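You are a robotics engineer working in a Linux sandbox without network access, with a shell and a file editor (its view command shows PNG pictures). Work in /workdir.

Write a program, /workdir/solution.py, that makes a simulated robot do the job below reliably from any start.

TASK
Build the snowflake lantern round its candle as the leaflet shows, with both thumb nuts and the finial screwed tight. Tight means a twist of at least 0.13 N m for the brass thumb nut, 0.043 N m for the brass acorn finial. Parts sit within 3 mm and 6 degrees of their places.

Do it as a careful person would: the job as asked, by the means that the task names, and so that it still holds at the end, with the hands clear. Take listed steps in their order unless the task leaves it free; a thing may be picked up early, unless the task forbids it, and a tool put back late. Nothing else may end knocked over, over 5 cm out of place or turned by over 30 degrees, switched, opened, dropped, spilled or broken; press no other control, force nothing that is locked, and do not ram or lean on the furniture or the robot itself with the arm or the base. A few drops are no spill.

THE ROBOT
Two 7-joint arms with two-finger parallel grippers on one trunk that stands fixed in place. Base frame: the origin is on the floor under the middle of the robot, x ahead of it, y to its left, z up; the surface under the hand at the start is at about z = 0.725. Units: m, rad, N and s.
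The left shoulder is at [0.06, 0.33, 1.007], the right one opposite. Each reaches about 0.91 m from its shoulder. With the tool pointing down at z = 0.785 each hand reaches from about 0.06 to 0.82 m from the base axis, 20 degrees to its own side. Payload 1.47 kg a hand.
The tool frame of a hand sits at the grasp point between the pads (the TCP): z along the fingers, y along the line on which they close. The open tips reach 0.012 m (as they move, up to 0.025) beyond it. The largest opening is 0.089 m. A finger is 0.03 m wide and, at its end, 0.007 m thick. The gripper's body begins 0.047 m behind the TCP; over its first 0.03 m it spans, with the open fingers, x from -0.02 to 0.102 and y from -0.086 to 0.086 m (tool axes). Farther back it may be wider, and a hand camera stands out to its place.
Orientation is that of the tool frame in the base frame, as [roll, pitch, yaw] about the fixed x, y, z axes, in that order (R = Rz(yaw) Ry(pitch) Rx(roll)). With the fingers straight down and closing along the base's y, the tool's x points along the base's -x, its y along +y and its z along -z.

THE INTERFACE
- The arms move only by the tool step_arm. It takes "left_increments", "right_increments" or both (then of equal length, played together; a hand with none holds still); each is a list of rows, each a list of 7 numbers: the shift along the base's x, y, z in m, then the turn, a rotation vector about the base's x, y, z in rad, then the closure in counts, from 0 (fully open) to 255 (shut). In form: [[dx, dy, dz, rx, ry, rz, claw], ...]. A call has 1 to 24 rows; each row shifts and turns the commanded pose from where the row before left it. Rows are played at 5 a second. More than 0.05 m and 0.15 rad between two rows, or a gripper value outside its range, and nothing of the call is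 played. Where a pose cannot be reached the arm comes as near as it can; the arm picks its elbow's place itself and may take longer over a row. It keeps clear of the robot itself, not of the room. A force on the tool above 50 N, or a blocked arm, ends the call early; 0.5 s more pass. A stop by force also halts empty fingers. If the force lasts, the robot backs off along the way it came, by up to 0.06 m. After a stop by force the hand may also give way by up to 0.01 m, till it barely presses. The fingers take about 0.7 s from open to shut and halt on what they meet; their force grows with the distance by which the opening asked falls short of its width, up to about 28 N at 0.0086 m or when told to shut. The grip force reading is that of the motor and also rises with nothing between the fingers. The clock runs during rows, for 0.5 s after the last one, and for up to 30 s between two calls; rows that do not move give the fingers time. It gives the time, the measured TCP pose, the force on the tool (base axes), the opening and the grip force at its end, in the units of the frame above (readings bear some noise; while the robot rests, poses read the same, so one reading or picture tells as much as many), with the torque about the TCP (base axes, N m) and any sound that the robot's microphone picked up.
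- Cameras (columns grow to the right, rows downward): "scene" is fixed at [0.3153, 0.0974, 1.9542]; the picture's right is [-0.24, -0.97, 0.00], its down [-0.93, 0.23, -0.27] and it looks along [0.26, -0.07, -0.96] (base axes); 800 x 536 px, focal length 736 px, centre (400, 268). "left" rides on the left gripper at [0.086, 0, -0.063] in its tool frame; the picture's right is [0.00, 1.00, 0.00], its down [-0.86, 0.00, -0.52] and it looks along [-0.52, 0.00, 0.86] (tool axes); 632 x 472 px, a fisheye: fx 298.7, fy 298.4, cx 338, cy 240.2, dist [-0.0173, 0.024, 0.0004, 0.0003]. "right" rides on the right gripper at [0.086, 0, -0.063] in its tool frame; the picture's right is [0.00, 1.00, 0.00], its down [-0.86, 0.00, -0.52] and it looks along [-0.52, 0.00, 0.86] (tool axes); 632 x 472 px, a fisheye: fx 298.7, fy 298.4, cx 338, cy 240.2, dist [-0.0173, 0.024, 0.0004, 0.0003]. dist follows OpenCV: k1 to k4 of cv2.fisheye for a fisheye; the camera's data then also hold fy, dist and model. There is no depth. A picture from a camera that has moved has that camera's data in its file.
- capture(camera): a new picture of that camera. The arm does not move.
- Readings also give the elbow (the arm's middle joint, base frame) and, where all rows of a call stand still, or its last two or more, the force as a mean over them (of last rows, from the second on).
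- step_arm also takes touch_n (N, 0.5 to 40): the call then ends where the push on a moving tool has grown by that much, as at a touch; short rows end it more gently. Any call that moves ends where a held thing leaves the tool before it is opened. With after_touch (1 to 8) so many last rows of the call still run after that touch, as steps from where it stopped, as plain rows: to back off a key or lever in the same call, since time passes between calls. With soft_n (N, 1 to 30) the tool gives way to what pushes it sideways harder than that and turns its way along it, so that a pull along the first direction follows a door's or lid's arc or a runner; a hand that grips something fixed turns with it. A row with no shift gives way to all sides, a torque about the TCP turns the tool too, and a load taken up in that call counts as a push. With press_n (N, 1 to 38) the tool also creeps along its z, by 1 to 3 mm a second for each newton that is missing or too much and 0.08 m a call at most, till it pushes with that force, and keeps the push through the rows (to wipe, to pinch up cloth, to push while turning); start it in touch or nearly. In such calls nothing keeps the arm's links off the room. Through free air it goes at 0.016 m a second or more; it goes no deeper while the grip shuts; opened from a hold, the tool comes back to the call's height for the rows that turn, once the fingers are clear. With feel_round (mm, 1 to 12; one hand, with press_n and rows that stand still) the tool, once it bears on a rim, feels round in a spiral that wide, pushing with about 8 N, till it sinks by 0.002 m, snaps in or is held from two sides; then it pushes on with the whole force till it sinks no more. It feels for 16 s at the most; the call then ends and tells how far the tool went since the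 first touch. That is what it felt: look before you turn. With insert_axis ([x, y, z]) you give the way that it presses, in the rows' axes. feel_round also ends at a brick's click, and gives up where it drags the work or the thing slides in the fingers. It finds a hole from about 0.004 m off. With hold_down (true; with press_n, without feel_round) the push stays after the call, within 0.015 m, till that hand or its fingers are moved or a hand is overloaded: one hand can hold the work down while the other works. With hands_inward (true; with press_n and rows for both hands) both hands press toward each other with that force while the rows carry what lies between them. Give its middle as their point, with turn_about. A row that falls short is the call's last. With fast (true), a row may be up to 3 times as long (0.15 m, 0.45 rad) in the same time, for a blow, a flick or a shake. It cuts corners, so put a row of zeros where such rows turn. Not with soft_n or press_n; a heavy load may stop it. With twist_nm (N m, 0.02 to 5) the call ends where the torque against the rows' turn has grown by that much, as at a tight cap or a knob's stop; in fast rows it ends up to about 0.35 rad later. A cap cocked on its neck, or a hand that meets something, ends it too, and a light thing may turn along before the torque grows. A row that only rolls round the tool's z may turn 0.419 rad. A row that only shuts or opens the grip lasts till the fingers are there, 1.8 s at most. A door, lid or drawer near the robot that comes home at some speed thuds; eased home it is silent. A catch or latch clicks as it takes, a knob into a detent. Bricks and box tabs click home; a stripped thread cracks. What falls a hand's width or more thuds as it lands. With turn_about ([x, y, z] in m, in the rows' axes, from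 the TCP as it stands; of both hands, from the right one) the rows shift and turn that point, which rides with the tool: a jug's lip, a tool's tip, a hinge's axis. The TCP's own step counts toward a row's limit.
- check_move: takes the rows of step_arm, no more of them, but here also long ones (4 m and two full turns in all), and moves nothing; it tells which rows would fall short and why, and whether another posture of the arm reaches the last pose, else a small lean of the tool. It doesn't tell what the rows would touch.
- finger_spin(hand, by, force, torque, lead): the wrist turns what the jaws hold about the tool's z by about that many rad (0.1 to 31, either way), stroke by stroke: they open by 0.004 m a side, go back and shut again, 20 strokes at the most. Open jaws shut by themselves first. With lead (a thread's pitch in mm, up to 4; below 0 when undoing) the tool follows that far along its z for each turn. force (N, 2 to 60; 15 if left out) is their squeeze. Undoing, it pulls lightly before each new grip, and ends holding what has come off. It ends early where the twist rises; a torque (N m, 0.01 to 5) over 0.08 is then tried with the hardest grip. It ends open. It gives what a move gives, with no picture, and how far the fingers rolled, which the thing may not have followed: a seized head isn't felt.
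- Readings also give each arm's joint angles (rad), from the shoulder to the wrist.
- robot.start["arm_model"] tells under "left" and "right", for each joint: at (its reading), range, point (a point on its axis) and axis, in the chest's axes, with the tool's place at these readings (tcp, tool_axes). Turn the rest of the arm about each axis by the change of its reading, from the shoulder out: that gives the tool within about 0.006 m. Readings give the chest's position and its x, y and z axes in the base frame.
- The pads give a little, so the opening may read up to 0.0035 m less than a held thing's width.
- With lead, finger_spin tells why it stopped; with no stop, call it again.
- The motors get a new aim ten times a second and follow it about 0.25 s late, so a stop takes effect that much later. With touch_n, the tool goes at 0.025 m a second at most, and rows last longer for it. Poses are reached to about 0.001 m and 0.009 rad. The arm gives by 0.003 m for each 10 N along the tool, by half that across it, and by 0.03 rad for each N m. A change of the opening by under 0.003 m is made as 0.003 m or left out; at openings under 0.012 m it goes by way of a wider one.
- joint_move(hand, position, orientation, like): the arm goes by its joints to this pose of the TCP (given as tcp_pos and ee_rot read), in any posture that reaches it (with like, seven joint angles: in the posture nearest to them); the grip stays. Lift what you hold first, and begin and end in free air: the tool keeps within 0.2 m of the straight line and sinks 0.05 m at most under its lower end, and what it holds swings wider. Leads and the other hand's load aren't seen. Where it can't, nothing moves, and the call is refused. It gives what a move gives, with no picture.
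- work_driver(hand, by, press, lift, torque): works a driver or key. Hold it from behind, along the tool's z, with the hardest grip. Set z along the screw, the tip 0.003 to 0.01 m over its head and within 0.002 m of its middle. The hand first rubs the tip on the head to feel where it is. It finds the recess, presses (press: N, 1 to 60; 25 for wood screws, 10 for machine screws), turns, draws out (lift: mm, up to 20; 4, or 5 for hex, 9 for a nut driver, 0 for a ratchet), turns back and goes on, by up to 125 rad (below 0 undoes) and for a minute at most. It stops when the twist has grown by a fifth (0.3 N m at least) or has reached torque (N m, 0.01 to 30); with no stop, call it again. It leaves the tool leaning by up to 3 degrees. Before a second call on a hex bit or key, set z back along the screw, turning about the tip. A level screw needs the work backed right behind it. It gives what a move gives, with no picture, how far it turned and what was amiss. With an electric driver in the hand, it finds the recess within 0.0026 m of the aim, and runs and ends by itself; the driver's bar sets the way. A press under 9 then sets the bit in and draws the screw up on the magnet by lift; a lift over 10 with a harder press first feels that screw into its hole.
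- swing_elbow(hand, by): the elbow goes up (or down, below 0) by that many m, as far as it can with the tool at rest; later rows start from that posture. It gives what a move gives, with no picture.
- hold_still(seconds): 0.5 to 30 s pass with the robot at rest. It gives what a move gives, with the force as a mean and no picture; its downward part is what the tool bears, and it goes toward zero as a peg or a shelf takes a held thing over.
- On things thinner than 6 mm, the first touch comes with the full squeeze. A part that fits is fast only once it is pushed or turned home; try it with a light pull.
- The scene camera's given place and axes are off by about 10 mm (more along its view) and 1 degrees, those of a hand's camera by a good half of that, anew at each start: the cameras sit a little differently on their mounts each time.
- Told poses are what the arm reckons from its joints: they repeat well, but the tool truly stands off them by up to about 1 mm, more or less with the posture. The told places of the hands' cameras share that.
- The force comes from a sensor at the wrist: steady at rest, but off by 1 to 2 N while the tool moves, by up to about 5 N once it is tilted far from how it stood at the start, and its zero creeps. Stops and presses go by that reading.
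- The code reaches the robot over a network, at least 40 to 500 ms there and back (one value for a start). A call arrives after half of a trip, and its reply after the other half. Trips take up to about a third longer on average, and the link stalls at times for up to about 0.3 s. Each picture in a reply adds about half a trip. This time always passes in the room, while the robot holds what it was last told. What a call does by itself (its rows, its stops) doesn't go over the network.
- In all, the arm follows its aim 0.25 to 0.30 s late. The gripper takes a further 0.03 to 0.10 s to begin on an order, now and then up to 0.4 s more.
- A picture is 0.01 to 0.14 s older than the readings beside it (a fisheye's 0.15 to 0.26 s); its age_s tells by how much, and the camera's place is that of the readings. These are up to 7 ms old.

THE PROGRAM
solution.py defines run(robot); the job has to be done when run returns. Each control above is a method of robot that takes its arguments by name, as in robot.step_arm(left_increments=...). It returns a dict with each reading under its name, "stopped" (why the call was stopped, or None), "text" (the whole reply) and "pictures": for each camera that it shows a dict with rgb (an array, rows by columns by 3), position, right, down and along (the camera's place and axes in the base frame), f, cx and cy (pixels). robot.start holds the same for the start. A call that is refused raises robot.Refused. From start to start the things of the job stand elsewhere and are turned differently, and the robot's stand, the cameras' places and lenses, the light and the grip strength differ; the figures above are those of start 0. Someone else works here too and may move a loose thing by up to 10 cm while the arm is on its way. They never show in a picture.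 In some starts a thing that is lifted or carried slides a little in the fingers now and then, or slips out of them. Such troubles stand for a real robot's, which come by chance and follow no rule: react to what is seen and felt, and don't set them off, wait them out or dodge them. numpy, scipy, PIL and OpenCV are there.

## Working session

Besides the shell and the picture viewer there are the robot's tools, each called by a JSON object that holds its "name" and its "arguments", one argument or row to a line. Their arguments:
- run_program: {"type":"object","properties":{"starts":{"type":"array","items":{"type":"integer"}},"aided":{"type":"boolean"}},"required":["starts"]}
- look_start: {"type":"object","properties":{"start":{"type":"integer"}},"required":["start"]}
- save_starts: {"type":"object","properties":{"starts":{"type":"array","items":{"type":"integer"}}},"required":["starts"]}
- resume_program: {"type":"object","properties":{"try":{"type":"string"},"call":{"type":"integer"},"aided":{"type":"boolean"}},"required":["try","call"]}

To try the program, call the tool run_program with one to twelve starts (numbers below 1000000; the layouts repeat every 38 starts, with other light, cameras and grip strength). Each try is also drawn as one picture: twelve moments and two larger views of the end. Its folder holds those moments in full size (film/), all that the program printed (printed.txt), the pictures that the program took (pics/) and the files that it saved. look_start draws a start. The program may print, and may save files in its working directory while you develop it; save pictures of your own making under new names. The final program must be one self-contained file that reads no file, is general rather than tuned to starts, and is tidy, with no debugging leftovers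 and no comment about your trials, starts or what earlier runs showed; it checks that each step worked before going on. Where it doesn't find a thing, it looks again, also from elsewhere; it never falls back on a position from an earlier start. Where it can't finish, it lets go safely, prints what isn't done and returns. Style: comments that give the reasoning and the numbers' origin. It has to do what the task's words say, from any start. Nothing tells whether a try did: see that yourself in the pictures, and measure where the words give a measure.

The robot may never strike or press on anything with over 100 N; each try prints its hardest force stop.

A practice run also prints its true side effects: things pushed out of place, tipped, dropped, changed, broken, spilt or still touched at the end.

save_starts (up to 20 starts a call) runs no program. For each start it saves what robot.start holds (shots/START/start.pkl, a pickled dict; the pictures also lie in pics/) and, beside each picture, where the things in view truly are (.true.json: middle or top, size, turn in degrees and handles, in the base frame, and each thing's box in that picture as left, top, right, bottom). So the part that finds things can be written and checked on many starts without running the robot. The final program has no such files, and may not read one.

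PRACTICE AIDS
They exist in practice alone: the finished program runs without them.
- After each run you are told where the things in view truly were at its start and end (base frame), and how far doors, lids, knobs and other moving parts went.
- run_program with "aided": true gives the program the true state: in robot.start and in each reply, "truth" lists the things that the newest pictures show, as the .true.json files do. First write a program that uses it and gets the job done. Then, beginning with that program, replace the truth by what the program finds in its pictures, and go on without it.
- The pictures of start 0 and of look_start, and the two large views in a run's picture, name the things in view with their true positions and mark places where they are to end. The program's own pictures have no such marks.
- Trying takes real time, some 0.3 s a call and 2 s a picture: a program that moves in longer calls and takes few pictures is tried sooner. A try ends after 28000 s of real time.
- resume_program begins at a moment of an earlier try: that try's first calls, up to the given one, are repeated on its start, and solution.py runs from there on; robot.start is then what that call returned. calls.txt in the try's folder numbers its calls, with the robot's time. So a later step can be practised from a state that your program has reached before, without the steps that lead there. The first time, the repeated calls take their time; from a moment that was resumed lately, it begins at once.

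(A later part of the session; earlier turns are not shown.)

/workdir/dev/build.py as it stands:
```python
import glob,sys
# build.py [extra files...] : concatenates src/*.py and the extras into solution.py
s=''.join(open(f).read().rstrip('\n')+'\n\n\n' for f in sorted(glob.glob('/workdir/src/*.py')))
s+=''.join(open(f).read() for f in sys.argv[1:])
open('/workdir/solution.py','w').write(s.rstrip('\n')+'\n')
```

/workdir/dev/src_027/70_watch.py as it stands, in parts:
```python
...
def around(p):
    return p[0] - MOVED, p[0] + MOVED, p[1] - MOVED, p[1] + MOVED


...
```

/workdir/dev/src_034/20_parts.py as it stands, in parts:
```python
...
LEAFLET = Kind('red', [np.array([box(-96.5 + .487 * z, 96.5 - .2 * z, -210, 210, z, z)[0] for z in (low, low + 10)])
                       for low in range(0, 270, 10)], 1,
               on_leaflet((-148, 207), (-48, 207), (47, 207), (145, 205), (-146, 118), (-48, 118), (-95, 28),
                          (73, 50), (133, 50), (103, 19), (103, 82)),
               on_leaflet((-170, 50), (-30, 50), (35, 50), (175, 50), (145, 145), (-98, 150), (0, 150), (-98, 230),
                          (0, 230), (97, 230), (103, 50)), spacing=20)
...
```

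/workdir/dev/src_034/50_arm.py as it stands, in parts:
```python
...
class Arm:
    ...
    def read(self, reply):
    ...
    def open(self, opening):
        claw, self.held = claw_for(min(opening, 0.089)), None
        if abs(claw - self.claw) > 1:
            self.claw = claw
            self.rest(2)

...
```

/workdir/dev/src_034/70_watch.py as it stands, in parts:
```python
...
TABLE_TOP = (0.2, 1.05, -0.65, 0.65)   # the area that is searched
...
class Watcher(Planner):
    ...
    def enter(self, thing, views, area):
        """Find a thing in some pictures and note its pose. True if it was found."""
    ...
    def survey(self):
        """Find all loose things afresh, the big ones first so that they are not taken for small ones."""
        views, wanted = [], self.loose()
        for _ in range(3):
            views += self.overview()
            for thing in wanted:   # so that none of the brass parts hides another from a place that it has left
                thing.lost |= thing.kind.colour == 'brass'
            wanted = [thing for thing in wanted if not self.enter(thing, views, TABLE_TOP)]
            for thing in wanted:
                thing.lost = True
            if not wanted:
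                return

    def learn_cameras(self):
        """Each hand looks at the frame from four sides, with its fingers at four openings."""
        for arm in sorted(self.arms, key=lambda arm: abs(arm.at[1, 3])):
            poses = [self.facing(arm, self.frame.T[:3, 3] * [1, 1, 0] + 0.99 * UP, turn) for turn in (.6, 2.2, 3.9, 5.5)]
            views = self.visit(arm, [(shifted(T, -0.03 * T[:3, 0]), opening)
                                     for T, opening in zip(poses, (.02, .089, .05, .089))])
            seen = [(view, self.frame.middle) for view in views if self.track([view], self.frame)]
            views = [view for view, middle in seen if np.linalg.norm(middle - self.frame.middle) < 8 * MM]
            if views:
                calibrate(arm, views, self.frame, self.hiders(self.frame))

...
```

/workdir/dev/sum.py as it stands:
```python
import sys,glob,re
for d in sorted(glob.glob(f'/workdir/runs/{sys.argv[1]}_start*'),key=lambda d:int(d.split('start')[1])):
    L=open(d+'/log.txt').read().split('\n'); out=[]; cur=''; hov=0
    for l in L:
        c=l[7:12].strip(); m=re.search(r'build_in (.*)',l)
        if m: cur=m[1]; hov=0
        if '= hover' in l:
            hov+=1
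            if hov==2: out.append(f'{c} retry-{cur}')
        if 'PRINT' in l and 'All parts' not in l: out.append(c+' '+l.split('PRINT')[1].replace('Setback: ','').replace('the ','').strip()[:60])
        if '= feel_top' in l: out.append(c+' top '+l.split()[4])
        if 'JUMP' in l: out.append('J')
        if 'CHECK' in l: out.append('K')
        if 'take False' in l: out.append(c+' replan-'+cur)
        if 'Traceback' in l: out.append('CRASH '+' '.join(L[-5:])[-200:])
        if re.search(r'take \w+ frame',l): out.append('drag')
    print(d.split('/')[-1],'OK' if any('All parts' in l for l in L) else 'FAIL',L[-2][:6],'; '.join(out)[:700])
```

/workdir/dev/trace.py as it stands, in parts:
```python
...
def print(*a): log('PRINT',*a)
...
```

```bash
cd /workdir && python - <<'E'
p='src/70_watch.py'; s=open(p).read()
old=s[s.index("            wanted = [thing for thing in wanted if not self.enter(thing, views, TABLE_TOP)]"):s.index("    def learn_cameras")]
new='''            wanted = [thing for thing in wanted
                      if not self.enter(thing, views, TABLE_TOP if thing.lost else around(thing.middle))
                      and (thing.lost or thing.kind is not LEAFLET)]   # a fallen part may hide the leaflet's print
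            for thing in wanted:
                thing.lost = True
            if not wanted:
                return

'''
s=s.replace(old,new)
open(p,'w').write(s)
E
python dev/build.py dev/trace.py; python -c "print([(n,n%38) for n in range(109,121)])"
```

```text
[(109, 33), (110, 34), (111, 35), (112, 36), (113, 37), (114, 0), (115, 1), (116, 2), (117, 3), (118, 4), (119, 5), (120, 6)]
```

{"name": "run_program", "arguments": {
  "starts": [109,110,111,112,113,114,115,116,117,118,119,120],
  "aided": true
}}

```text
start 109: the program ran to its end; ended at 1140 s after 435 calls; force stops 0; side effects: none; picture: runs/036_start109/film.png
truly, at the start (base frame, m): red lantern frame middle [0.521, -0.078, 0.81], turned 96.0 degrees; cream church candle middle [0.687, -0.254, 0.772], turned -16.0 degrees; snowflake pane middle [0.49, 0.116, 0.793], turned -75.0 degrees; snowflake pane middle [0.537, 0.128, 0.793], turned -75.0 degrees; snowflake pane middle [0.579, 0.14, 0.793], turned -75.0 degrees; snowflake pane middle [0.625, 0.152, 0.793], turned -75.0 degrees; red top rim middle [0.655, -0.424, 0.731], turned 12.0 degrees; green lantern roof middle [0.73, 0.415, 0.761], turned -43.0 degrees; brass thumb nut middle [0.65, -0.117, 0.732], turned -146.0 degrees; brass thumb nut middle [0.67, -0.037, 0.732], turned 114.0 degrees; brass acorn finial middle [0.728, 0.269, 0.737], turned 23.0 degrees; pane holder middle [0.558, 0.134, 0.739], turned -75.0 degrees
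truly, at the end (base frame, m): red lantern frame middle [0.52, -0.078, 0.81], turned 96.0 degrees; cream church candle middle [0.52, -0.077, 0.785], turned 163.0 degrees; snowflake pane middle [0.527, -0.133, 0.807], turned -174.0 degrees; snowflake pane middle [0.577, -0.071, 0.807], turned -84.0 degrees; snowflake pane middle [0.515, -0.021, 0.807], turned 7.0 degrees; snowflake pane middle [0.464, -0.084, 0.807], turned -84.0 degrees; brass acorn finial middle [0.521, -0.077, 0.955], turned 64.0 degrees

start 110: the program ran to its end; ended at 1148 s after 851 calls; force stops 0; side effects: lantern finial is still touched; picture: runs/036_start110/film.png
truly, at the start (base frame, m): red lantern frame middle [0.711, -0.073, 0.81], turned 5.0 degrees; cream church candle middle [0.793, -0.252, 0.772], turned 175.0 degrees; snowflake pane middle [0.557, 0.123, 0.793], turned -89.0 degrees; snowflake pane middle [0.605, 0.123, 0.793], turned -89.0 degrees; snowflake pane middle [0.648, 0.124, 0.793], turned -89.0 degrees; snowflake pane middle [0.696, 0.125, 0.793], turned -89.0 degrees; red top rim middle [0.57, -0.273, 0.731], turned -1.0 degrees; green lantern roof middle [0.673, 0.295, 0.761], turned -171.0 degrees; brass thumb nut middle [0.542, -0.065, 0.732], turned 103.0 degrees; brass thumb nut middle [0.744, -0.193, 0.732], turned 169.0 degrees; brass acorn finial middle [0.766, 0.206, 0.737], turned 151.0 degrees; pane holder middle [0.627, 0.124, 0.739], turned -89.0 degrees
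truly, at the end (base frame, m): red lantern frame middle [0.461, -0.072, 0.81], turned 6.0 degrees; cream church candle middle [0.46, -0.072, 0.785], turned 86.0 degrees; snowflake pane middle [0.456, -0.016, 0.807], turned -174.0 degrees; snowflake pane middle [0.517, -0.066, 0.807], turned 96.0 degrees; red top rim middle [0.462, -0.071, 0.877], turned 6.0 degrees; green lantern roof middle [0.462, -0.072, 0.911], turned -174.0 degrees; brass thumb nut middle [0.411, -0.133, 0.89], turned 140.0 degrees; brass thumb nut middle [0.511, -0.011, 0.89], turned 128.0 degrees; brass acorn finial middle [0.389, 0.161, 1.003], turned -120.0 degrees; pane holder middle [0.627, 0.124, 0.739], turned -89.0 degrees

start 111: the program ran to its end; ended at 1168 s after 460 calls; force stops 0; side effects: none; picture: runs/036_start111/film.png
truly, at the start (base frame, m): red lantern frame middle [0.512, -0.077, 0.81], turned -142.0 degrees; cream church candle middle [0.713, -0.208, 0.772], turned -30.0 degrees; snowflake pane middle [0.619, 0.169, 0.793], turned -108.0 degrees; snowflake pane middle [0.664, 0.154, 0.793], turned -108.0 degrees; snowflake pane middle [0.706, 0.14, 0.793], turned -108.0 degrees; snowflake pane middle [0.751, 0.125, 0.793], turned -108.0 degrees; red top rim middle [0.699, -0.396, 0.731], turned 164.0 degrees; green lantern roof middle [0.772, 0.384, 0.761], turned -88.0 degrees; brass thumb nut middle [0.677, -0.137, 0.732], turned 5.0 degrees; brass thumb nut middle [0.49, -0.266, 0.732], turned -115.0 degrees; brass acorn finial middle [0.619, 0.324, 0.737], turned 38.0 degrees
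truly, at the end (base frame, m): red lantern frame middle [0.512, -0.077, 0.81], turned -142.0 degrees; cream church candle middle [0.512, -0.078, 0.785], turned -2.0 degrees; snowflake pane middle [0.478, -0.033, 0.807], turned -142.0 degrees; snowflake pane middle [0.556, -0.044, 0.807], turned -52.0 degrees; red top rim middle [0.512, -0.078, 0.877], turned 38.0 degrees; green lantern roof middle [0.512, -0.078, 0.911], turned 38.0 degrees; brass thumb nut middle [0.522, 0.001, 0.89], turned -27.0 degrees; brass thumb nut middle [0.502, -0.156, 0.89], turned -150.0 degrees; brass acorn finial middle [0.512, -0.078, 0.955], turned 47.0 degrees

start 112: the program ran to its end; ended at 1257 s after 468 calls; force stops 0; side effects: none; picture: runs/036_start112/film.png
truly, at the start (base frame, m): red lantern frame middle [0.521, -0.239, 0.81], turned 94.0 degrees; cream church candle middle [0.756, -0.279, 0.772], turned 174.0 degrees; snowflake pane middle [0.565, 0.041, 0.793], turned -80.0 degrees; snowflake pane middle [0.613, 0.049, 0.793], turned -80.0 degrees; snowflake pane middle [0.656, 0.057, 0.793], turned -80.0 degrees; snowflake pane middle [0.703, 0.066, 0.793], turned -80.0 degrees; red top rim middle [0.725, -0.517, 0.731], turned -111.0 degrees; green lantern roof middle [0.525, 0.214, 0.761], turned 94.0 degrees; brass thumb nut middle [0.671, -0.277, 0.732], turned 34.0 degrees; brass thumb nut middle [0.674, -0.184, 0.732], turned -72.0 degrees; brass acorn finial middle [0.7, -0.088, 0.737], turned 91.0 degrees
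truly, at the end (base frame, m): red lantern frame middle [0.521, -0.239, 0.81], turned 94.0 degrees; cream church candle middle [0.52, -0.239, 0.785], turned 173.0 degrees; snowflake pane middle [0.525, -0.294, 0.807], turned -176.0 degrees; snowflake pane middle [0.518, -0.183, 0.807], turned -176.0 degrees; snowflake pane middle [0.577, -0.236, 0.807], turned 93.0 degrees; snowflake pane middle [0.466, -0.243, 0.807], turned -87.0 degrees; red top rim middle [0.52, -0.239, 0.877], turned 93.0 degrees; green lantern roof middle [0.52, -0.239, 0.911], turned 93.0 degrees; brass thumb nut middle [0.461, -0.187, 0.89], turned 56.0 degrees; brass thumb nut middle [0.58, -0.291, 0.89], turned -160.0 degrees; brass acorn finial middle [0.52, -0.239, 0.955], turned -25.0 degrees

start 113: the program ran to its end; ended at 1181 s after 454 calls; force stops 0; side effects: none; picture: runs/036_start113/film.png
truly, at the start (base frame, m): red lantern frame middle [0.538, 0.043, 0.81], turned -86.0 degrees; cream church candle middle [0.571, -0.149, 0.772], turned -145.0 degrees; snowflake pane middle [0.587, 0.241, 0.793], turned -89.0 degrees; snowflake pane middle [0.635, 0.242, 0.793], turned -89.0 degrees; snowflake pane middle [0.679, 0.243, 0.793], turned -89.0 degrees; snowflake pane middle [0.727, 0.244, 0.793], turned -89.0 degrees; red top rim middle [0.761, -0.336, 0.731], turned -39.0 degrees; green lantern roof middle [0.593, 0.397, 0.761], turned 109.0 degrees; brass thumb nut middle [0.686, 0.067, 0.732], turned 66.0 degrees; brass thumb nut middle [0.733, 0.09, 0.732], turned -157.0 degrees; brass acorn finial middle [0.366, 0.318, 0.737], turned 142.0 degrees
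truly, at the end (base frame, m): red lantern frame middle [0.53, 0.045, 0.81], turned -89.0 degrees; cream church candle middle [0.529, 0.045, 0.785], turned 167.0 degrees; snowflake pane middle [0.474, 0.044, 0.807], turned 91.0 degrees; snowflake pane middle [0.529, 0.102, 0.807], turned -179.0 degrees; snowflake pane middle [0.586, 0.046, 0.807], turned 91.0 degrees; snowflake pane middle [0.531, -0.011, 0.807], turned -178.0 degrees; red top rim middle [0.53, 0.044, 0.877], turned -88.0 degrees; green lantern roof middle [0.531, 0.044, 0.911], turned 91.0 degrees; brass thumb nut middle [0.472, 0.099, 0.89], turned 28.0 degrees; brass thumb nut middle [0.587, -0.01, 0.89], turned -126.0 degrees; brass acorn finial middle [0.531, 0.044, 0.955], turned 76.0 degrees

start 114: the program ran to its end; ended at 1234 s after 456 calls; force stops 0; side effects: none; picture: runs/036_start114/film.png
truly, at the start (base frame, m): red lantern frame middle [0.635, 0.005, 0.81], turned -100.0 degrees; cream church candle middle [0.729, -0.145, 0.772], turned -40.0 degrees; snowflake pane middle [0.609, 0.182, 0.793], turned -76.0 degrees; snowflake pane middle [0.655, 0.194, 0.793], turned -76.0 degrees; snowflake pane middle [0.698, 0.204, 0.793], turned -76.0 degrees; snowflake pane middle [0.744, 0.216, 0.793], turned -76.0 degrees; red top rim middle [0.773, -0.357, 0.731], turned -57.0 degrees; green lantern roof middle [0.737, 0.366, 0.761], turned -105.0 degrees; brass thumb nut middle [0.649, -0.198, 0.732], turned 110.0 degrees; brass thumb nut middle [0.606, -0.325, 0.732], turned -79.0 degrees; brass acorn finial middle [0.427, 0.007, 0.737], turned 121.0 degrees; pane holder middle [0.676, 0.199, 0.739], turned -76.0 degrees
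truly, at the end (base frame, m): red lantern frame middle [0.627, 0.012, 0.81], turned -100.0 degrees; snowflake pane middle [0.617, -0.044, 0.807], turned -10.0 degrees; snowflake pane middle [0.572, 0.021, 0.807], turned 80.0 degrees; red top rim middle [0.626, 0.012, 0.877], turned -100.0 degrees; green lantern roof middle [0.626, 0.012, 0.911], turned -9.0 degrees; brass thumb nut middle [0.581, 0.077, 0.89], turned 53.0 degrees; brass thumb nut middle [0.672, -0.053, 0.89], turned -94.0 degrees; brass acorn finial middle [0.626, 0.012, 0.955], turned 48.0 degrees

start 115: the program ran to its end; ended at 1248 s after 463 calls; force stops 0; side effects: none; picture: runs/036_start115/film.png
truly, at the start (base frame, m): red lantern frame middle [0.569, -0.036, 0.81], turned -88.0 degrees; cream church candle middle [0.674, -0.177, 0.772], turned -38.0 degrees; snowflake pane middle [0.432, 0.197, 0.793], turned -119.0 degrees; snowflake pane middle [0.474, 0.174, 0.793], turned -119.0 degrees; snowflake pane middle [0.512, 0.154, 0.793], turned -119.0 degrees; snowflake pane middle [0.554, 0.131, 0.793], turned -119.0 degrees; red top rim middle [0.577, -0.384, 0.731], turned -47.0 degrees; green lantern roof middle [0.603, 0.356, 0.761], turned 100.0 degrees; brass thumb nut middle [0.684, -0.019, 0.732], turned -160.0 degrees; brass thumb nut middle [0.528, -0.215, 0.732], turned 164.0 degrees; brass acorn finial middle [0.742, 0.265, 0.737], turned -176.0 degrees; pane holder middle [0.493, 0.164, 0.739], turned -119.0 degrees
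truly, at the end (base frame, m): red lantern frame middle [0.482, -0.061, 0.81], turned -88.0 degrees; red top rim middle [0.482, -0.06, 0.877], turned -89.0 degrees; green lantern roof middle [0.482, -0.061, 0.911], turned 1.0 degrees; brass thumb nut middle [0.54, -0.115, 0.89], turned -89.0 degrees; brass thumb nut middle [0.425, -0.007, 0.89], turned 164.0 degrees; brass acorn finial middle [0.482, -0.061, 0.955], turned -68.0 degrees

start 116: the program ran to its end; ended at 1295 s after 472 calls; force stops 0; side effects: none; picture: runs/036_start116/film.png
truly, at the start (base frame, m): red lantern frame middle [0.564, -0.179, 0.81], turned -64.0 degrees; cream church candle middle [0.658, -0.342, 0.772], turned -5.0 degrees; snowflake pane middle [0.6, 0.035, 0.793], turned -90.0 degrees; snowflake pane middle [0.648, 0.035, 0.793], turned -90.0 degrees; snowflake pane middle [0.692, 0.035, 0.793], turned -90.0 degrees; snowflake pane middle [0.74, 0.035, 0.793], turned -90.0 degrees; red top rim middle [0.762, -0.531, 0.731], turned -13.0 degrees; green lantern roof middle [0.695, 0.22, 0.761], turned -85.0 degrees; brass thumb nut middle [0.562, -0.416, 0.732], turned -123.0 degrees; brass thumb nut middle [0.725, -0.275, 0.732], turned 44.0 degrees; brass acorn finial middle [0.497, -0.037, 0.737], turned 156.0 degrees
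truly, at the end (base frame, m): red lantern frame middle [0.564, -0.179, 0.81], turned -64.0 degrees; cream church candle middle [0.564, -0.179, 0.785], turned -158.0 degrees; snowflake pane middle [0.539, -0.129, 0.807], turned 26.0 degrees; snowflake pane middle [0.614, -0.154, 0.807], turned -64.0 degrees; red top rim middle [0.563, -0.179, 0.877], turned 116.0 degrees; green lantern roof middle [0.563, -0.18, 0.911], turned -153.0 degrees; brass thumb nut middle [0.489, -0.153, 0.89], turned 125.0 degrees; brass thumb nut middle [0.639, -0.205, 0.89], turned -133.0 degrees; brass acorn finial middle [0.563, -0.18, 0.955], turned -60.0 degrees

start 117: the program ran to its end; ended at 1441 s after 573 calls; force stops 0; side effects: none; picture: runs/036_start117/film.png
truly, at the start (base frame, m): red lantern frame middle [0.523, 0.13, 0.81], turned -102.0 degrees; cream church candle middle [0.58, -0.011, 0.772], turned -1.0 degrees; snowflake pane middle [0.593, 0.332, 0.793], turned -90.0 degrees; snowflake pane middle [0.641, 0.332, 0.793], turned -90.0 degrees; snowflake pane middle [0.685, 0.332, 0.793], turned -90.0 degrees; snowflake pane middle [0.733, 0.332, 0.793], turned -90.0 degrees; red top rim middle [0.747, -0.23, 0.731], turned 45.0 degrees; green lantern roof middle [0.424, 0.494, 0.761], turned 77.0 degrees; brass thumb nut middle [0.476, -0.015, 0.732], turned 119.0 degrees; brass thumb nut middle [0.381, -0.1, 0.732], turned -92.0 degrees; brass acorn finial middle [0.706, 0.15, 0.737], turned -180.0 degrees; pane holder middle [0.663, 0.332, 0.739], turned -90.0 degrees; snowflake lantern leaflet middle [0.879, 0.15, 0.858], turned -90.0 degrees
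truly, at the end (base frame, m): red lantern frame middle [0.525, 0.13, 0.81], turned -102.0 degrees; snowflake pane middle [0.469, 0.141, 0.807], turned 78.0 degrees; red top rim middle [0.526, 0.13, 0.877], turned 78.0 degrees; green lantern roof middle [0.525, 0.131, 0.911], turned -102.0 degrees; brass thumb nut middle [0.568, 0.064, 0.89], turned 96.0 degrees; brass thumb nut middle [0.481, 0.197, 0.89], turned 12.0 degrees; brass acorn finial middle [0.525, 0.131, 0.955], turned 115.0 degrees

start 118: the program ran to its end; ended at 1404 s after 477 calls; force stops 0; side effects: none; picture: runs/036_start118/film.png
truly, at the start (base frame, m): red lantern frame middle [0.625, 0.112, 0.81], turned -100.0 degrees; cream church candle middle [0.685, -0.02, 0.772], turned -178.0 degrees; snowflake pane middle [0.618, 0.333, 0.793], turned -105.0 degrees; snowflake pane middle [0.664, 0.321, 0.793], turned -105.0 degrees; snowflake pane middle [0.707, 0.31, 0.793], turned -105.0 degrees; snowflake pane middle [0.753, 0.297, 0.793], turned -105.0 degrees; red top rim middle [0.59, -0.25, 0.731], turned 12.0 degrees; green lantern roof middle [0.614, 0.486, 0.761], turned 86.0 degrees; brass thumb nut middle [0.478, -0.087, 0.732], turned -62.0 degrees; brass thumb nut middle [0.738, -0.184, 0.732], turned -65.0 degrees; brass acorn finial middle [0.488, 0.161, 0.737], turned -58.0 degrees; pane holder middle [0.686, 0.315, 0.739], turned -105.0 degrees
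truly, at the end (base frame, m): red lantern frame middle [0.624, 0.113, 0.81], turned -100.0 degrees; snowflake pane middle [0.569, 0.122, 0.807], turned -100.0 degrees; red top rim middle [0.625, 0.114, 0.877], turned -100.0 degrees; green lantern roof middle [0.625, 0.114, 0.911], turned -99.0 degrees; brass thumb nut middle [0.579, 0.178, 0.89], turned -48.0 degrees; brass thumb nut middle [0.67, 0.048, 0.89], turned 40.0 degrees; brass acorn finial middle [0.625, 0.114, 0.955], turned 154.0 degrees

start 119: the program ran to its end; ended at 385 s after 218 calls; force stops 0; side effects: none; picture: runs/036_start119/film.png
truly, at the start (base frame, m): red lantern frame middle [0.4, -0.135, 0.81], turned 15.0 degrees; cream church candle middle [0.588, -0.139, 0.772], turned 9.0 degrees; snowflake pane middle [0.582, 0.098, 0.793], turned -83.0 degrees; snowflake pane middle [0.629, 0.104, 0.793], turned -83.0 degrees; snowflake pane middle [0.673, 0.109, 0.793], turned -83.0 degrees; snowflake pane middle [0.72, 0.115, 0.793], turned -83.0 degrees; red top rim middle [0.639, -0.37, 0.731], turned 11.0 degrees; green lantern roof middle [0.806, 0.345, 0.761], turned 90.0 degrees; brass thumb nut middle [0.648, -0.007, 0.732], turned 149.0 degrees; brass thumb nut middle [0.563, -0.075, 0.732], turned -125.0 degrees; brass acorn finial middle [0.701, 0.312, 0.737], turned -62.0 degrees; pane holder middle [0.651, 0.106, 0.739], turned -83.0 degrees
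truly, at the end (base frame, m): red lantern frame middle [0.4, -0.134, 0.81], turned 15.0 degrees; cream church candle middle [0.399, -0.135, 0.785], turned 125.0 degrees; snowflake pane middle [0.345, -0.149, 0.807], turned -75.0 degrees; snowflake pane middle [0.454, -0.12, 0.807], turned -75.0 degrees; snowflake pane middle [0.415, -0.188, 0.807], turned -165.0 degrees; snowflake pane middle [0.719, 0.114, 0.793], turned -83.0 degrees; red top rim middle [0.639, -0.37, 0.731], turned 11.0 degrees; green lantern roof middle [0.806, 0.345, 0.761], turned 90.0 degrees; brass thumb nut middle [0.648, -0.007, 0.732], turned 149.0 degrees; brass thumb nut middle [0.563, -0.075, 0.732], turned -125.0 degrees; brass acorn finial middle [0.701, 0.312, 0.737], turned -62.0 degrees

start 120: the program ran to its end; ended at 1147 s after 437 calls; force stops 0; side effects: none; picture: runs/036_start120/film.png
truly, at the start (base frame, m): red lantern frame middle [0.519, -0.013, 0.81], turned 56.0 degrees; cream church candle middle [0.671, -0.053, 0.772], turned 57.0 degrees; snowflake pane middle [0.566, 0.24, 0.793], turned -97.0 degrees; snowflake pane middle [0.614, 0.234, 0.793], turned -97.0 degrees; snowflake pane middle [0.657, 0.229, 0.793], turned -97.0 degrees; snowflake pane middle [0.705, 0.224, 0.793], turned -97.0 degrees; red top rim middle [0.742, -0.338, 0.731], turned 154.0 degrees; green lantern roof middle [0.797, 0.416, 0.761], turned -105.0 degrees; brass thumb nut middle [0.459, -0.186, 0.732], turned 160.0 degrees; brass thumb nut middle [0.705, -0.134, 0.732], turned 112.0 degrees; brass acorn finial middle [0.581, 0.354, 0.737], turned -172.0 degrees; pane holder middle [0.635, 0.232, 0.739], turned -97.0 degrees
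truly, at the end (base frame, m): red lantern frame middle [0.518, -0.013, 0.81], turned 56.0 degrees; cream church candle middle [0.519, -0.013, 0.785], turned -91.0 degrees; snowflake pane middle [0.471, 0.018, 0.807], turned 56.0 degrees; snowflake pane middle [0.549, 0.033, 0.807], turned -34.0 degrees; snowflake pane middle [0.565, -0.044, 0.807], turned 56.0 degrees; snowflake pane middle [0.487, -0.059, 0.807], turned -34.0 degrees; red top rim middle [0.518, -0.012, 0.877], turned -124.0 degrees; green lantern roof middle [0.518, -0.012, 0.911], turned -34.0 degrees; brass thumb nut middle [0.534, -0.091, 0.89], turned 39.0 degrees; brass thumb nut middle [0.503, 0.065, 0.89], turned -49.0 degrees; brass acorn finial middle [0.518, -0.012, 0.955], turned 16.0 degrees
```

```bash
cd /workdir && python dev/sum.py 036; tail -40 runs/036_start119/log.txt | cut -c1-220
```

```text
036_start109 OK 1139.6 J; c160 top -0.0010; c226 top -0.0006; c419 retry-finial
036_start110 FAIL 1145.2 drag; c122 replan-candle; c201 retry-pane; c246 retry-pane; K; K; K; K; K; K; K; K; K; K; K; K; K; J; K; K; K; K; K; K; K; K; K; K; K; K; K; c473 no free way for right arm; K; K; K; K; K; K; K; K; K; K; K; K; K; J; K; K; K; K; K; K; K; K; K; K; K; K; K; c500 no free way for right arm; K; K; K; K; K; K; K; K; K; K; K; K; K; J; K; K; K; K; K; K; K; K; K; K; K; K; K; c527 no free way for right arm; K; K; K; K; K; K; K; K; K; K; K; K; K; J; K; K; K; K; K; K; K; K; K; K; K; K; K; c554 no free way for right arm; K; K; K; K; K; K; K; K; K; K; K; K; K; J; K; K; K; K; K; K; K; K; K; K; K; K; K; c581 no free way for right arm; K; K; K; K; K; K; K; K; K; K; K; K; K; J; K; K; K; K; K; K; K; K; K; K; K; 
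036_start111 OK 1167.5 c393 replan-finial
036_start112 OK 1257.4 J; c191 retry-pane; c315 replan-nut; J
036_start113 OK 1181.4 c337 roof slipped out of fingers
036_start114 OK 1233.6 c97 retry-candle; c131 retry-pane; c203 retry-pane; c243 retry-pane; c347 retry-other nut
036_start115 OK 1247.8 drag; c93 replan-candle; c152 retry-pane; c250 retry-pane
036_start116 OK 1294.3 
036_start117 OK 1441.3 J; c177 top 0.0007; c209 top 0.0008; c341 other nut has not been found; c378 replan-other nut; c382 replan-other nut; c433 roof slipped out of fingers
036_start118 OK 1404.1 c125 retry-candle
036_start119 FAIL  384.6 c122 pane slipped out of fingers; c213 top -0.0004; c214 pane has not been found; c215 pane has not been found; c215 pane has not been found; c215 pane has not been found; c215 pane has not been found; c215 pane has not been found; c215 pane has not been found; c215 pane has not been found; c215 pane has not been found; c215 pane has not been found; c215 pane has not been found; c215 pane has not been found; c218 Not built in: pane, rim, nut, other nut, roof, finial
036_start120 OK 1147.2 c179 retry-pane
 376.2 c214  build_in pane
 376.2 c214  PRINT Setback: the pane has not been found
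 376.2 c214  recover
 377.4 c215  build_in pane
 377.4 c215  PRINT Setback: the pane has not been found
 377.4 c215  recover
 377.4 c215  build_in pane
 377.4 c215  PRINT Setback: the pane has not been found
 377.4 c215  recover
 377.4 c215  build_in pane
 377.4 c215  PRINT Setback: the pane has not been found
 377.4 c215  recover
 377.4 c215  build_in pane
 377.4 c215  PRINT Setback: the pane has not been found
 377.4 c215  recover
 377.4 c215  build_in pane
 377.4 c215  PRINT Setback: the pane has not been found
 377.4 c215  recover
 377.4 c215  build_in pane
 377.4 c215  PRINT Setback: the pane has not been found
 377.4 c215  recover
 377.4 c215  build_in pane
 377.4 c215  PRINT Setback: the pane has not been found
 377.4 c215  recover
 377.4 c215  build_in pane
 377.4 c215  PRINT Setback: the pane has not been found
 377.4 c215  recover
 377.4 c215  build_in pane
 377.4 c215  PRINT Setback: the pane has not been found
 377.4 c215  recover
 377.4 c215  build_in pane
 377.4 c215  PRINT Setback: the pane has not been found
 377.4 c215  recover
 377.4 c215  build_in pane
 377.4 c215  PRINT Setback: the pane has not been found
 377.4 c215  recover for_good=True
 377.4 c215  park left
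 384.6 c218  park right
 384.6 c218  PRINT Not built in: pane, rim, nut, other nut, roof, finial
 384.6 c218  END
```

```bash
cd /workdir && sed -n '/build_in finial/,$p' runs/036_start110/log.txt | cut -c1-250 | head -70
```

```text
 998.7 c407  build_in finial
 998.7 c407   take left finial <0.7651 0.2114 0.7564 y-29.3 t17.2>
 998.7 c407    park right
1004.8 c411     look 52 left <0.7535 0.2187 0.8291 y-29.2 t17.3>
1004.8 c411    = see 0.0038 finial <0.7494 0.2158 0.7348 y-28.8 t85.3> ttilt 85 err [0.1, 0.6, -0.6] yaw 0.2 
1006.5 c413     look 53 left <0.7516 0.2140 0.7998 y-29.1 t17.3>
1006.5 c413    = see 0.0006 finial <0.7492 0.2156 0.7348 y-29.3 t85.3> ttilt 85 err [-0.2, 0.2, -0.6] yaw -0.3 
1019.4 c422   = take True op 0.0228 
1019.4 c422   put_down left <0.3916 0.1367 0.7564 y90.7 t17.2>
1026.6 c426    look 54 left <0.3907 0.1232 0.7982 y90.7 t16.8>
1026.6 c426    = see_in_hand None grasp [-19.9, -0.0, 14.6] tilt 86.4  ttilt 86 err [0.7, 0.5, 1.7] yaw 15.6 
1032.0 c428     STOP in row 9 (left hand): the force on the tool changed by as much [0.3922, 0.1367, 0.7564] [0.0, -0.3, -0.5] [0.07, -0.03, -0.03] {}
1032.0 c428    = lower True (0.0160)<0.3922 0.1367 0.7564 y90.7 t17.2>[ 0.  -0.3 -0.5] foot 0.7366 
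1034.8 c430   take right finial <0.3921 0.1500 0.7564 y90.4 t17.2>
1034.8 c430    park left
1042.1 c434    swing_elbow {'hand': 'right', 'by': 0.02}
1048.7 c438     look 55 right <0.3920 0.1621 0.8302 y90.2 t17.1>
1048.7 c438    = see 0.0044 finial <0.3891 0.1208 0.7348 y91.7 t85.3> ttilt 85 err [-0.5, -1.2, -0.6] yaw -17.3 
1050.5 c440     look 56 right <0.3884 0.1621 0.7997 y91.7 t17.2>
1050.5 c440    = see 0.0003 finial <0.3893 0.1205 0.7348 y92.0 t85.3> ttilt 85 err [-0.4, -1.4, -0.6] yaw -17.0 
1059.2 c445   = take True op 0.0228 
1059.2 c445   put_down right <0.3554 0.1493 0.7561 y-30.0 t65.2>
1060.5 c446    swing_elbow {'hand': 'right', 'by': 0.030568709648641335}
1060.5 c447    CHECK right hand would fall short: row 21, 22, 23 (row 21: the arm would meet the robot's body; short by 0.002 m and 0.052 rad; no clear posture reaches the last pose from here; it does with the tool turned by [0.017, 0.192, -0.175] ra
1060.5 c448    CHECK right hand would fall short: row 15, 16 (row 15: the arm would meet the other arm; short by 0.02 m and 0.087 rad; no clear posture reaches the last pose from here; it does with the tool turned by [0.017, 0.192, -0.175] rad about 
1060.5 c449    CHECK right hand would fall short: row 15, 16 (row 15: the arm would meet the other arm; short by 0.021 m and 0.087 rad; no clear posture reaches the last pose from here; it does with the tool turned by [0.017, 0.192, -0.175] rad about
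1060.5 c450    CHECK right hand would fall short: row 18, 19 (row 18: the arm would meet the other arm; short by 0.02 m and 0.087 rad; no clear posture reaches the last pose from here; it does with the tool turned by [0.017, 0.192, -0.175] rad about 
1060.5 c451    CHECK right hand would fall short: row 15, 16 (row 15: the arm would meet the other arm; short by 0.01 m and 0.052 rad; no clear posture reaches the last pose from here; it does with the tool turned by [0.017, 0.192, -0.175] rad about 
1060.5 c452    CHECK right hand would fall short: row 15, 16 (row 15: the arm would meet the other arm; short by 0.03 m and 0.14 rad; no clear posture reaches the last pose from here; it does with the tool turned by [0.017, 0.192, -0.175] rad about t
1060.5 c453    CHECK right hand would fall short: row 16 (row 16: the arm would meet the other arm; short by 0.053 m and 0.227 rad; no clear posture reaches the last pose from here; it does with the tool turned by [0.017, 0.192, -0.175] rad about the
1060.5 c454    CHECK right hand would fall short: row 15, 16 (row 15: the arm would meet the other arm; short by 0.04 m and 0.175 rad; no clear posture reaches the last pose from here; it does with the tool turned by [0.017, 0.192, -0.175] rad about 
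1060.5 c455    CHECK right hand would fall short: row 15, 16, 17 (row 15: the arm would meet the other arm; short by 0.034 m and 0.175 rad; no clear posture reaches the last pose from here; it does with the tool turned by [0.017, 0.192, -0.175] rad a
1060.5 c456    CHECK right hand would fall short: row 15, 16, 17, 18 (row 15: the arm would meet the other arm; short by 0.007 m and 0.244 rad; no clear posture reaches the last pose from here; it does with the tool turned by [0.017, 0.192, -0.175] r
1060.5 c457    CHECK right hand would fall short: row 17, 18, 19, 20 (row 17: the arm would meet the other arm; short by 0.0 m and 0.122 rad; no clear posture reaches the last pose from here; it does with the tool turned by [0.017, 0.192, -0.175] rad
1060.5 c458    CHECK right hand would fall short: row 16, 17 (row 16: the arm would meet the other arm; short by 0.021 m and 0.105 rad; no clear posture reaches the last pose from here; it does with the tool turned by [0.017, 0.192, -0.175] rad about
1060.5 c459    CHECK right hand would fall short: row 15, 16, 17, 18 (row 15: the arm would meet the other arm; short by 0.006 m and 0.227 rad; no clear posture reaches the last pose from here; it does with the tool turned by [0.017, 0.192, -0.175] r
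1065.1 c460    JUMP [0.9829441307303565, 0.4127239341854714, 0.0, 1.3310413846509765, 7.2852185047741e-05, 1.397746357414712, -0.6232758451094709] -> [0.956, 0.415, 0.035, 1.328, -0.014, 1.401, -0.616] None [0.3881, 0.1628, 1.024] [0.388397992243396,
1065.1 c461    CHECK right hand would fall short: row 20, 21, 22, 23, 24 (row 20: the arm would meet the other arm; short by 0.005 m and 0.052 rad; no clear posture reaches the last pose from here; it does with the tool turned by [0.035, 0.192, -0.17
1065.1 c462    CHECK right hand would fall short: row 12, 13 (row 12: the arm would meet the other arm; short by 0.021 m and 0.087 rad; no clear posture reaches the last pose from here; it does with the tool turned by [0.035, 0.192, -0.175] rad about
1065.1 c463    CHECK right hand would fall short: row 13, 14 (row 13: the arm would meet the other arm; short by 0.02 m and 0.07 rad; no clear posture reaches the last pose from here; it does with the tool turned by [0.035, 0.192, -0.175] rad about t
1065.1 c464    CHECK right hand would fall short: row 15, 16 (row 15: the arm would meet the other arm; short by 0.021 m and 0.087 rad; no clear posture reaches the last pose from here; it does with the tool turned by [0.035, 0.192, -0.175] rad about
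1065.1 c465    CHECK right hand would fall short: row 13, 14 (row 13: the arm would meet the other arm; short by 0.009 m and 0.035 rad; no clear posture reaches the last pose from here; it does with the tool turned by [0.035, 0.192, -0.175] rad about
1065.1 c466    CHECK right hand would fall short: row 13, 14 (row 13: the arm would meet the other arm; short by 0.029 m and 0.14 rad; no clear posture reaches the last pose from here; it does with the tool turned by [0.035, 0.192, -0.175] rad about 
1065.1 c467    CHECK right hand would fall short: row 14 (row 14: the arm would meet the other arm; short by 0.055 m and 0.244 rad; no clear posture reaches the last pose from here; it does with the tool turned by [0.035, 0.192, -0.175] rad about the
1065.1 c468    CHECK right hand would fall short: row 13, 14 (row 13: the arm would meet the other arm; short by 0.042 m and 0.175 rad; no clear posture reaches the last pose from here; it does with the tool turned by [0.035, 0.192, -0.175] rad about
1065.1 c469    CHECK right hand would fall short: row 14, 15, 16 (row 14: the arm would meet the other arm; short by 0.035 m and 0.175 rad; no clear posture reaches the last pose from here; it does with the tool turned by [0.035, 0.192, -0.175] rad a
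1065.1 c470    CHECK right hand would fall short: row 12, 13, 14, 15, 16 (row 12: the arm would meet the other arm; short by 0.003 m and 0.105 rad; no clear posture reaches the last pose from here; it does with the tool turned by [0.035, 0.192, -0.17
1065.1 c471    CHECK right hand would fall short: row 14, 15, 16, 17 (row 14: the arm would meet the other arm; short by 0.034 m and 0.122 rad; no clear posture reaches the last pose from here; it does with the tool turned by [0.035, 0.192, -0.175] r
1065.1 c472    CHECK right hand would fall short: row 12, 13 (row 12: the arm would meet the other arm; short by 0.021 m and 0.087 rad; no clear posture reaches the last pose from here; it does with the tool turned by [0.035, 0.192, -0.175] rad about
1065.1 c473    CHECK right hand would fall short: row 12, 13, 14, 15, 16 (row 12: the arm would meet the other arm; short by 0.003 m and 0.105 rad; no clear posture reaches the last pose from here; it does with the tool turned by [0.035, 0.192, -0.17
1065.1 c473  PRINT Setback: no free way for the right arm
1065.1 c473  recover
1065.1 c473   park left
1065.1 c473   put_back right
1065.1 c473    put_down right <0.3552 0.1494 0.7564 y-30.1 t65.1>
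1065.1 c474     CHECK right hand would fall short: row 20, 21, 22, 23, 24 (row 20: the arm would meet the other arm; short by 0.005 m and 0.052 rad; no clear posture reaches the last pose from here; it does with the tool turned by [0.035, 0.192, -0.1
1065.1 c475     CHECK right hand would fall short: row 12, 13 (row 12: the arm would meet the other arm; short by 0.019 m and 0.087 rad; no clear posture reaches the last pose from here; it does with the tool turned by [0.035, 0.192, -0.175] rad abou
1065.1 c476     CHECK right hand would fall short: row 13, 14 (row 13: the arm would meet the other arm; short by 0.02 m and 0.07 rad; no clear posture reaches the last pose from here; it does with the tool turned by [0.035, 0.192, -0.175] rad about 
1065.1 c477     CHECK right hand would fall short: row 15, 16 (row 15: the arm would meet the other arm; short by 0.019 m and 0.087 rad; no clear posture reaches the last pose from here; it does with the tool turned by [0.035, 0.192, -0.175] rad abou
1065.1 c478     CHECK right hand would fall short: row 13, 14 (row 13: the arm would meet the other arm; short by 0.008 m and 0.035 rad; no clear posture reaches the last pose from here; it does with the tool turned by [0.035, 0.192, -0.175] rad abou
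1065.1 c479     CHECK right hand would fall short: row 13, 14 (row 13: the arm would meet the other arm; short by 0.029 m and 0.14 rad; no clear posture reaches the last pose from here; it does with the tool turned by [0.035, 0.192, -0.175] rad about
1065.1 c480     CHECK right hand would fall short: row 14 (row 14: the arm would meet the other arm; short by 0.055 m and 0.244 rad; no clear posture reaches the last pose from here; it does with the tool turned by [0.035, 0.192, -0.175] rad about th
1065.1 c481     CHECK right hand would fall short: row 13, 14 (row 13: the arm would meet the other arm; short by 0.041 m and 0.175 rad; no clear posture reaches the last pose from here; it does with the tool turned by [0.035, 0.192, -0.175] rad abou
1065.1 c482     CHECK right hand would fall short: row 14, 15, 16 (row 14: the arm would meet the other arm; short by 0.034 m and 0.157 rad; no clear posture reaches the last pose from here; it does with the tool turned by [0.035, 0.192, -0.175] rad 
1065.1 c483     CHECK right hand would fall short: row 12, 13, 14, 15, 16 (row 12: the arm would meet the other arm; short by 0.003 m and 0.105 rad; no clear posture reaches the last pose from here; it does with the tool turned by [0.035, 0.192, -0.1
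1065.1 c484     CHECK right hand would fall short: row 14, 15, 16, 17 (row 14: the arm would meet the other arm; short by 0.034 m and 0.122 rad; no clear posture reaches the last pose from here; it does with the tool turned by [0.035, 0.192, -0.175] 
1065.1 c485     CHECK right hand would fall short: row 12, 13 (row 12: the arm would meet the other arm; short by 0.02 m and 0.087 rad; no clear posture reaches the last pose from here; it does with the tool turned by [0.035, 0.192, -0.175] rad about
1065.1 c486     CHECK right hand would fall short: row 12, 13, 14, 15, 16 (row 12: the arm would meet the other arm; short by 0.003 m and 0.105 rad; no clear posture reaches the last pose from here; it does with the tool turned by [0.035, 0.192, -0.1
1071.5 c487     JUMP [0.9833654691962359, 0.41202861662763257, 0.0, 1.33206464509713, 7.281163892145989e-05, 1.3974184247814043, -0.6246067774495874] -> [0.956, 0.415, 0.035, 1.326, -0.014, 1.403, -0.616] None [0.3882, 0.1628, 1.0247] [0.3881, 0.1628
1071.5 c488     CHECK right hand would fall short: row 20, 21, 22, 23, 24 (row 20: the arm would meet the other arm; short by 0.005 m and 0.052 rad; no clear posture reaches the last pose from here; it does with the tool turned by [0.017, 0.192, -0.1
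```

```bash
cd /workdir && sed -n '/build_in pane/,/c135 /p' runs/036_start119/log.txt | cut -c1-200 | head -40; sed -n '/c122 /,/c130 /p' runs/036_start119/calls.txt | head; grep -E "^(11[0-9]|12[0-5]) " runs/036_start119/calls.txt; cat runs/036_start119/printed.txt | head -5
```

```text
 192.4 c104  build_in pane
 192.4 c104   take left pane <0.7232 0.1152 0.8521 y-82.4 t0.0>
 192.4 c104    park right
 205.1 c111     look 17 left <0.7143 0.1182 0.9195 y-82.6 t0.2>
 205.1 c111    = see 0.0006 holder <0.6515 0.1060 0.7250 y-82.3 t0.0> ttilt 0 err [0.5, -0.0, 0.0] yaw 0.7 
 206.6 c113     look 18 left <0.7229 0.1147 0.8905 y-82.1 t0.3>
 206.6 c113    = see 0.0019 holder <0.6510 0.1054 0.7250 y-82.9 t0.0> ttilt 0 err [0.0, -0.6, 0.0] yaw 0.1 
 218.9 c122    STOP in row 5 (left hand): the held thing left the tool; the comman [0.7222, 0.1146, 0.8894] [0.2, -0.6, -0.2] [0.11, 0.01, -0.01] {}
 218.9 c122  PRINT Setback: the pane slipped out of the fingers
 218.9 c122  recover
 220.1 c123  build_in pane
 220.1 c123   take left pane <0.6748 0.1083 0.8521 y97.1 t0.0>
 220.1 c123    park right
 227.2 c127     look 19 left <0.6741 0.1076 0.9196 y97.1 t0.1>
 227.2 c127    = see 0.0015 holder <0.6512 0.1041 0.7250 y-83.0 t0.0> ttilt 0 err [0.2, -1.9, 0.0] yaw -0.0 
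 228.9 c129     look 20 left <0.6745 0.1071 0.8894 y97.0 t0.1>
 228.9 c129    = see 0.0024 holder <0.6517 0.1057 0.7250 y-82.7 t0.0> ttilt 0 err [0.7, -0.3, 0.0] yaw 0.3 
 241.1 c138   = take True op 0.0029 
 241.1 c138   bring left
 241.1 c138    park right
 245.6 c141    look 21 left <0.4135 -0.1888 1.0301 y15.1 t0.2>
 245.6 c141    = see_in_hand None grasp [0.6, -0.0, 121.7] tilt 0.2  ttilt 0 err [-1.2, -0.5, -0.6] yaw 0.1 
 245.6 c141    = see 0.0009 frame <0.3994 -0.1345 0.7250 y15.4 t0.0> ttilt 0 err [-0.6, 0.5, -12.0] yaw 0.4 
 245.6 c141   = bring <-0.0000 -0.0560 0.0200 y180.0 t0.0>  
 245.6 c141   set_in left <0.4142 -0.1885 0.7450 y-164.6 t0.0> 0.1500 0.0010
 252.5 c147    = hover True <0.4139 -0.1876 1.0211 y15.7 t0.5> 
 261.0 c149    = lower False (0.0340)<0.4141 -0.1875 0.9866 y15.6 t0.5>[ 0.1 -0.5 -0.7] foot 0.8649 
 268.4 c151    = lower False (0.1159,0.0040,8)<0.4144 -0.1879 0.8710 y15.6 t0.5>[ 0.7 -3.  -0.2] foot 0.7493 
 270.5 c152     STOP in row 8 (left hand): the force on the tool changed by as much [0.4143, -0.1881, 0.8667] [0.4, -0.8, 0.7] [0.11, -0.06, -0.02] {}
 270.5 c152    = lower True (0.0090)<0.4143 -0.1881 0.8667 y15.7 t0.4>[ 0.4 -0.8  0.7] foot 0.7450 
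 273.3 c154  build_in pane
 273.3 c154   take left pane <0.6279 0.1027 0.8521 y-82.7 t0.0>
 273.3 c154    park right
 278.9 c158     look 22 left <0.6273 0.1037 0.9193 y-83.0 t0.3>
 278.9 c158    = see 0.0023 holder <0.6504 0.1065 0.7250 y-82.3 t0.0> ttilt 0 err [-0.6, 0.5, 0.0] yaw 0.7 
 280.4 c160     look 23 left <0.6271 0.1031 0.8906 y-81.9 t0.2>
 280.4 c160    = see 0.0015 holder <0.6508 0.1060 0.7250 y-82.7 t0.0> ttilt 0 err [-0.2, 0.0, 0.0] yaw 0.3 
 288.2 c165   = take True op 0.0029 
 288.2 c165   bring left
 288.2 c165    park right
110 205.1 s step_arm
111 205.2 s capture
112 206.6 s step_arm
113 206.8 s capture
114 208.0 s step_arm
115 209.1 s step_arm
116 210.2 s step_arm
117 211.2 s step_arm
118 212.3 s step_arm
119 214.8 s step_arm
120 216.1 s step_arm
121 217.1 s step_arm
122 218.9 s step_arm
123 220.1 s step_arm
124 221.5 s step_arm
125 221.7 s check_move
```

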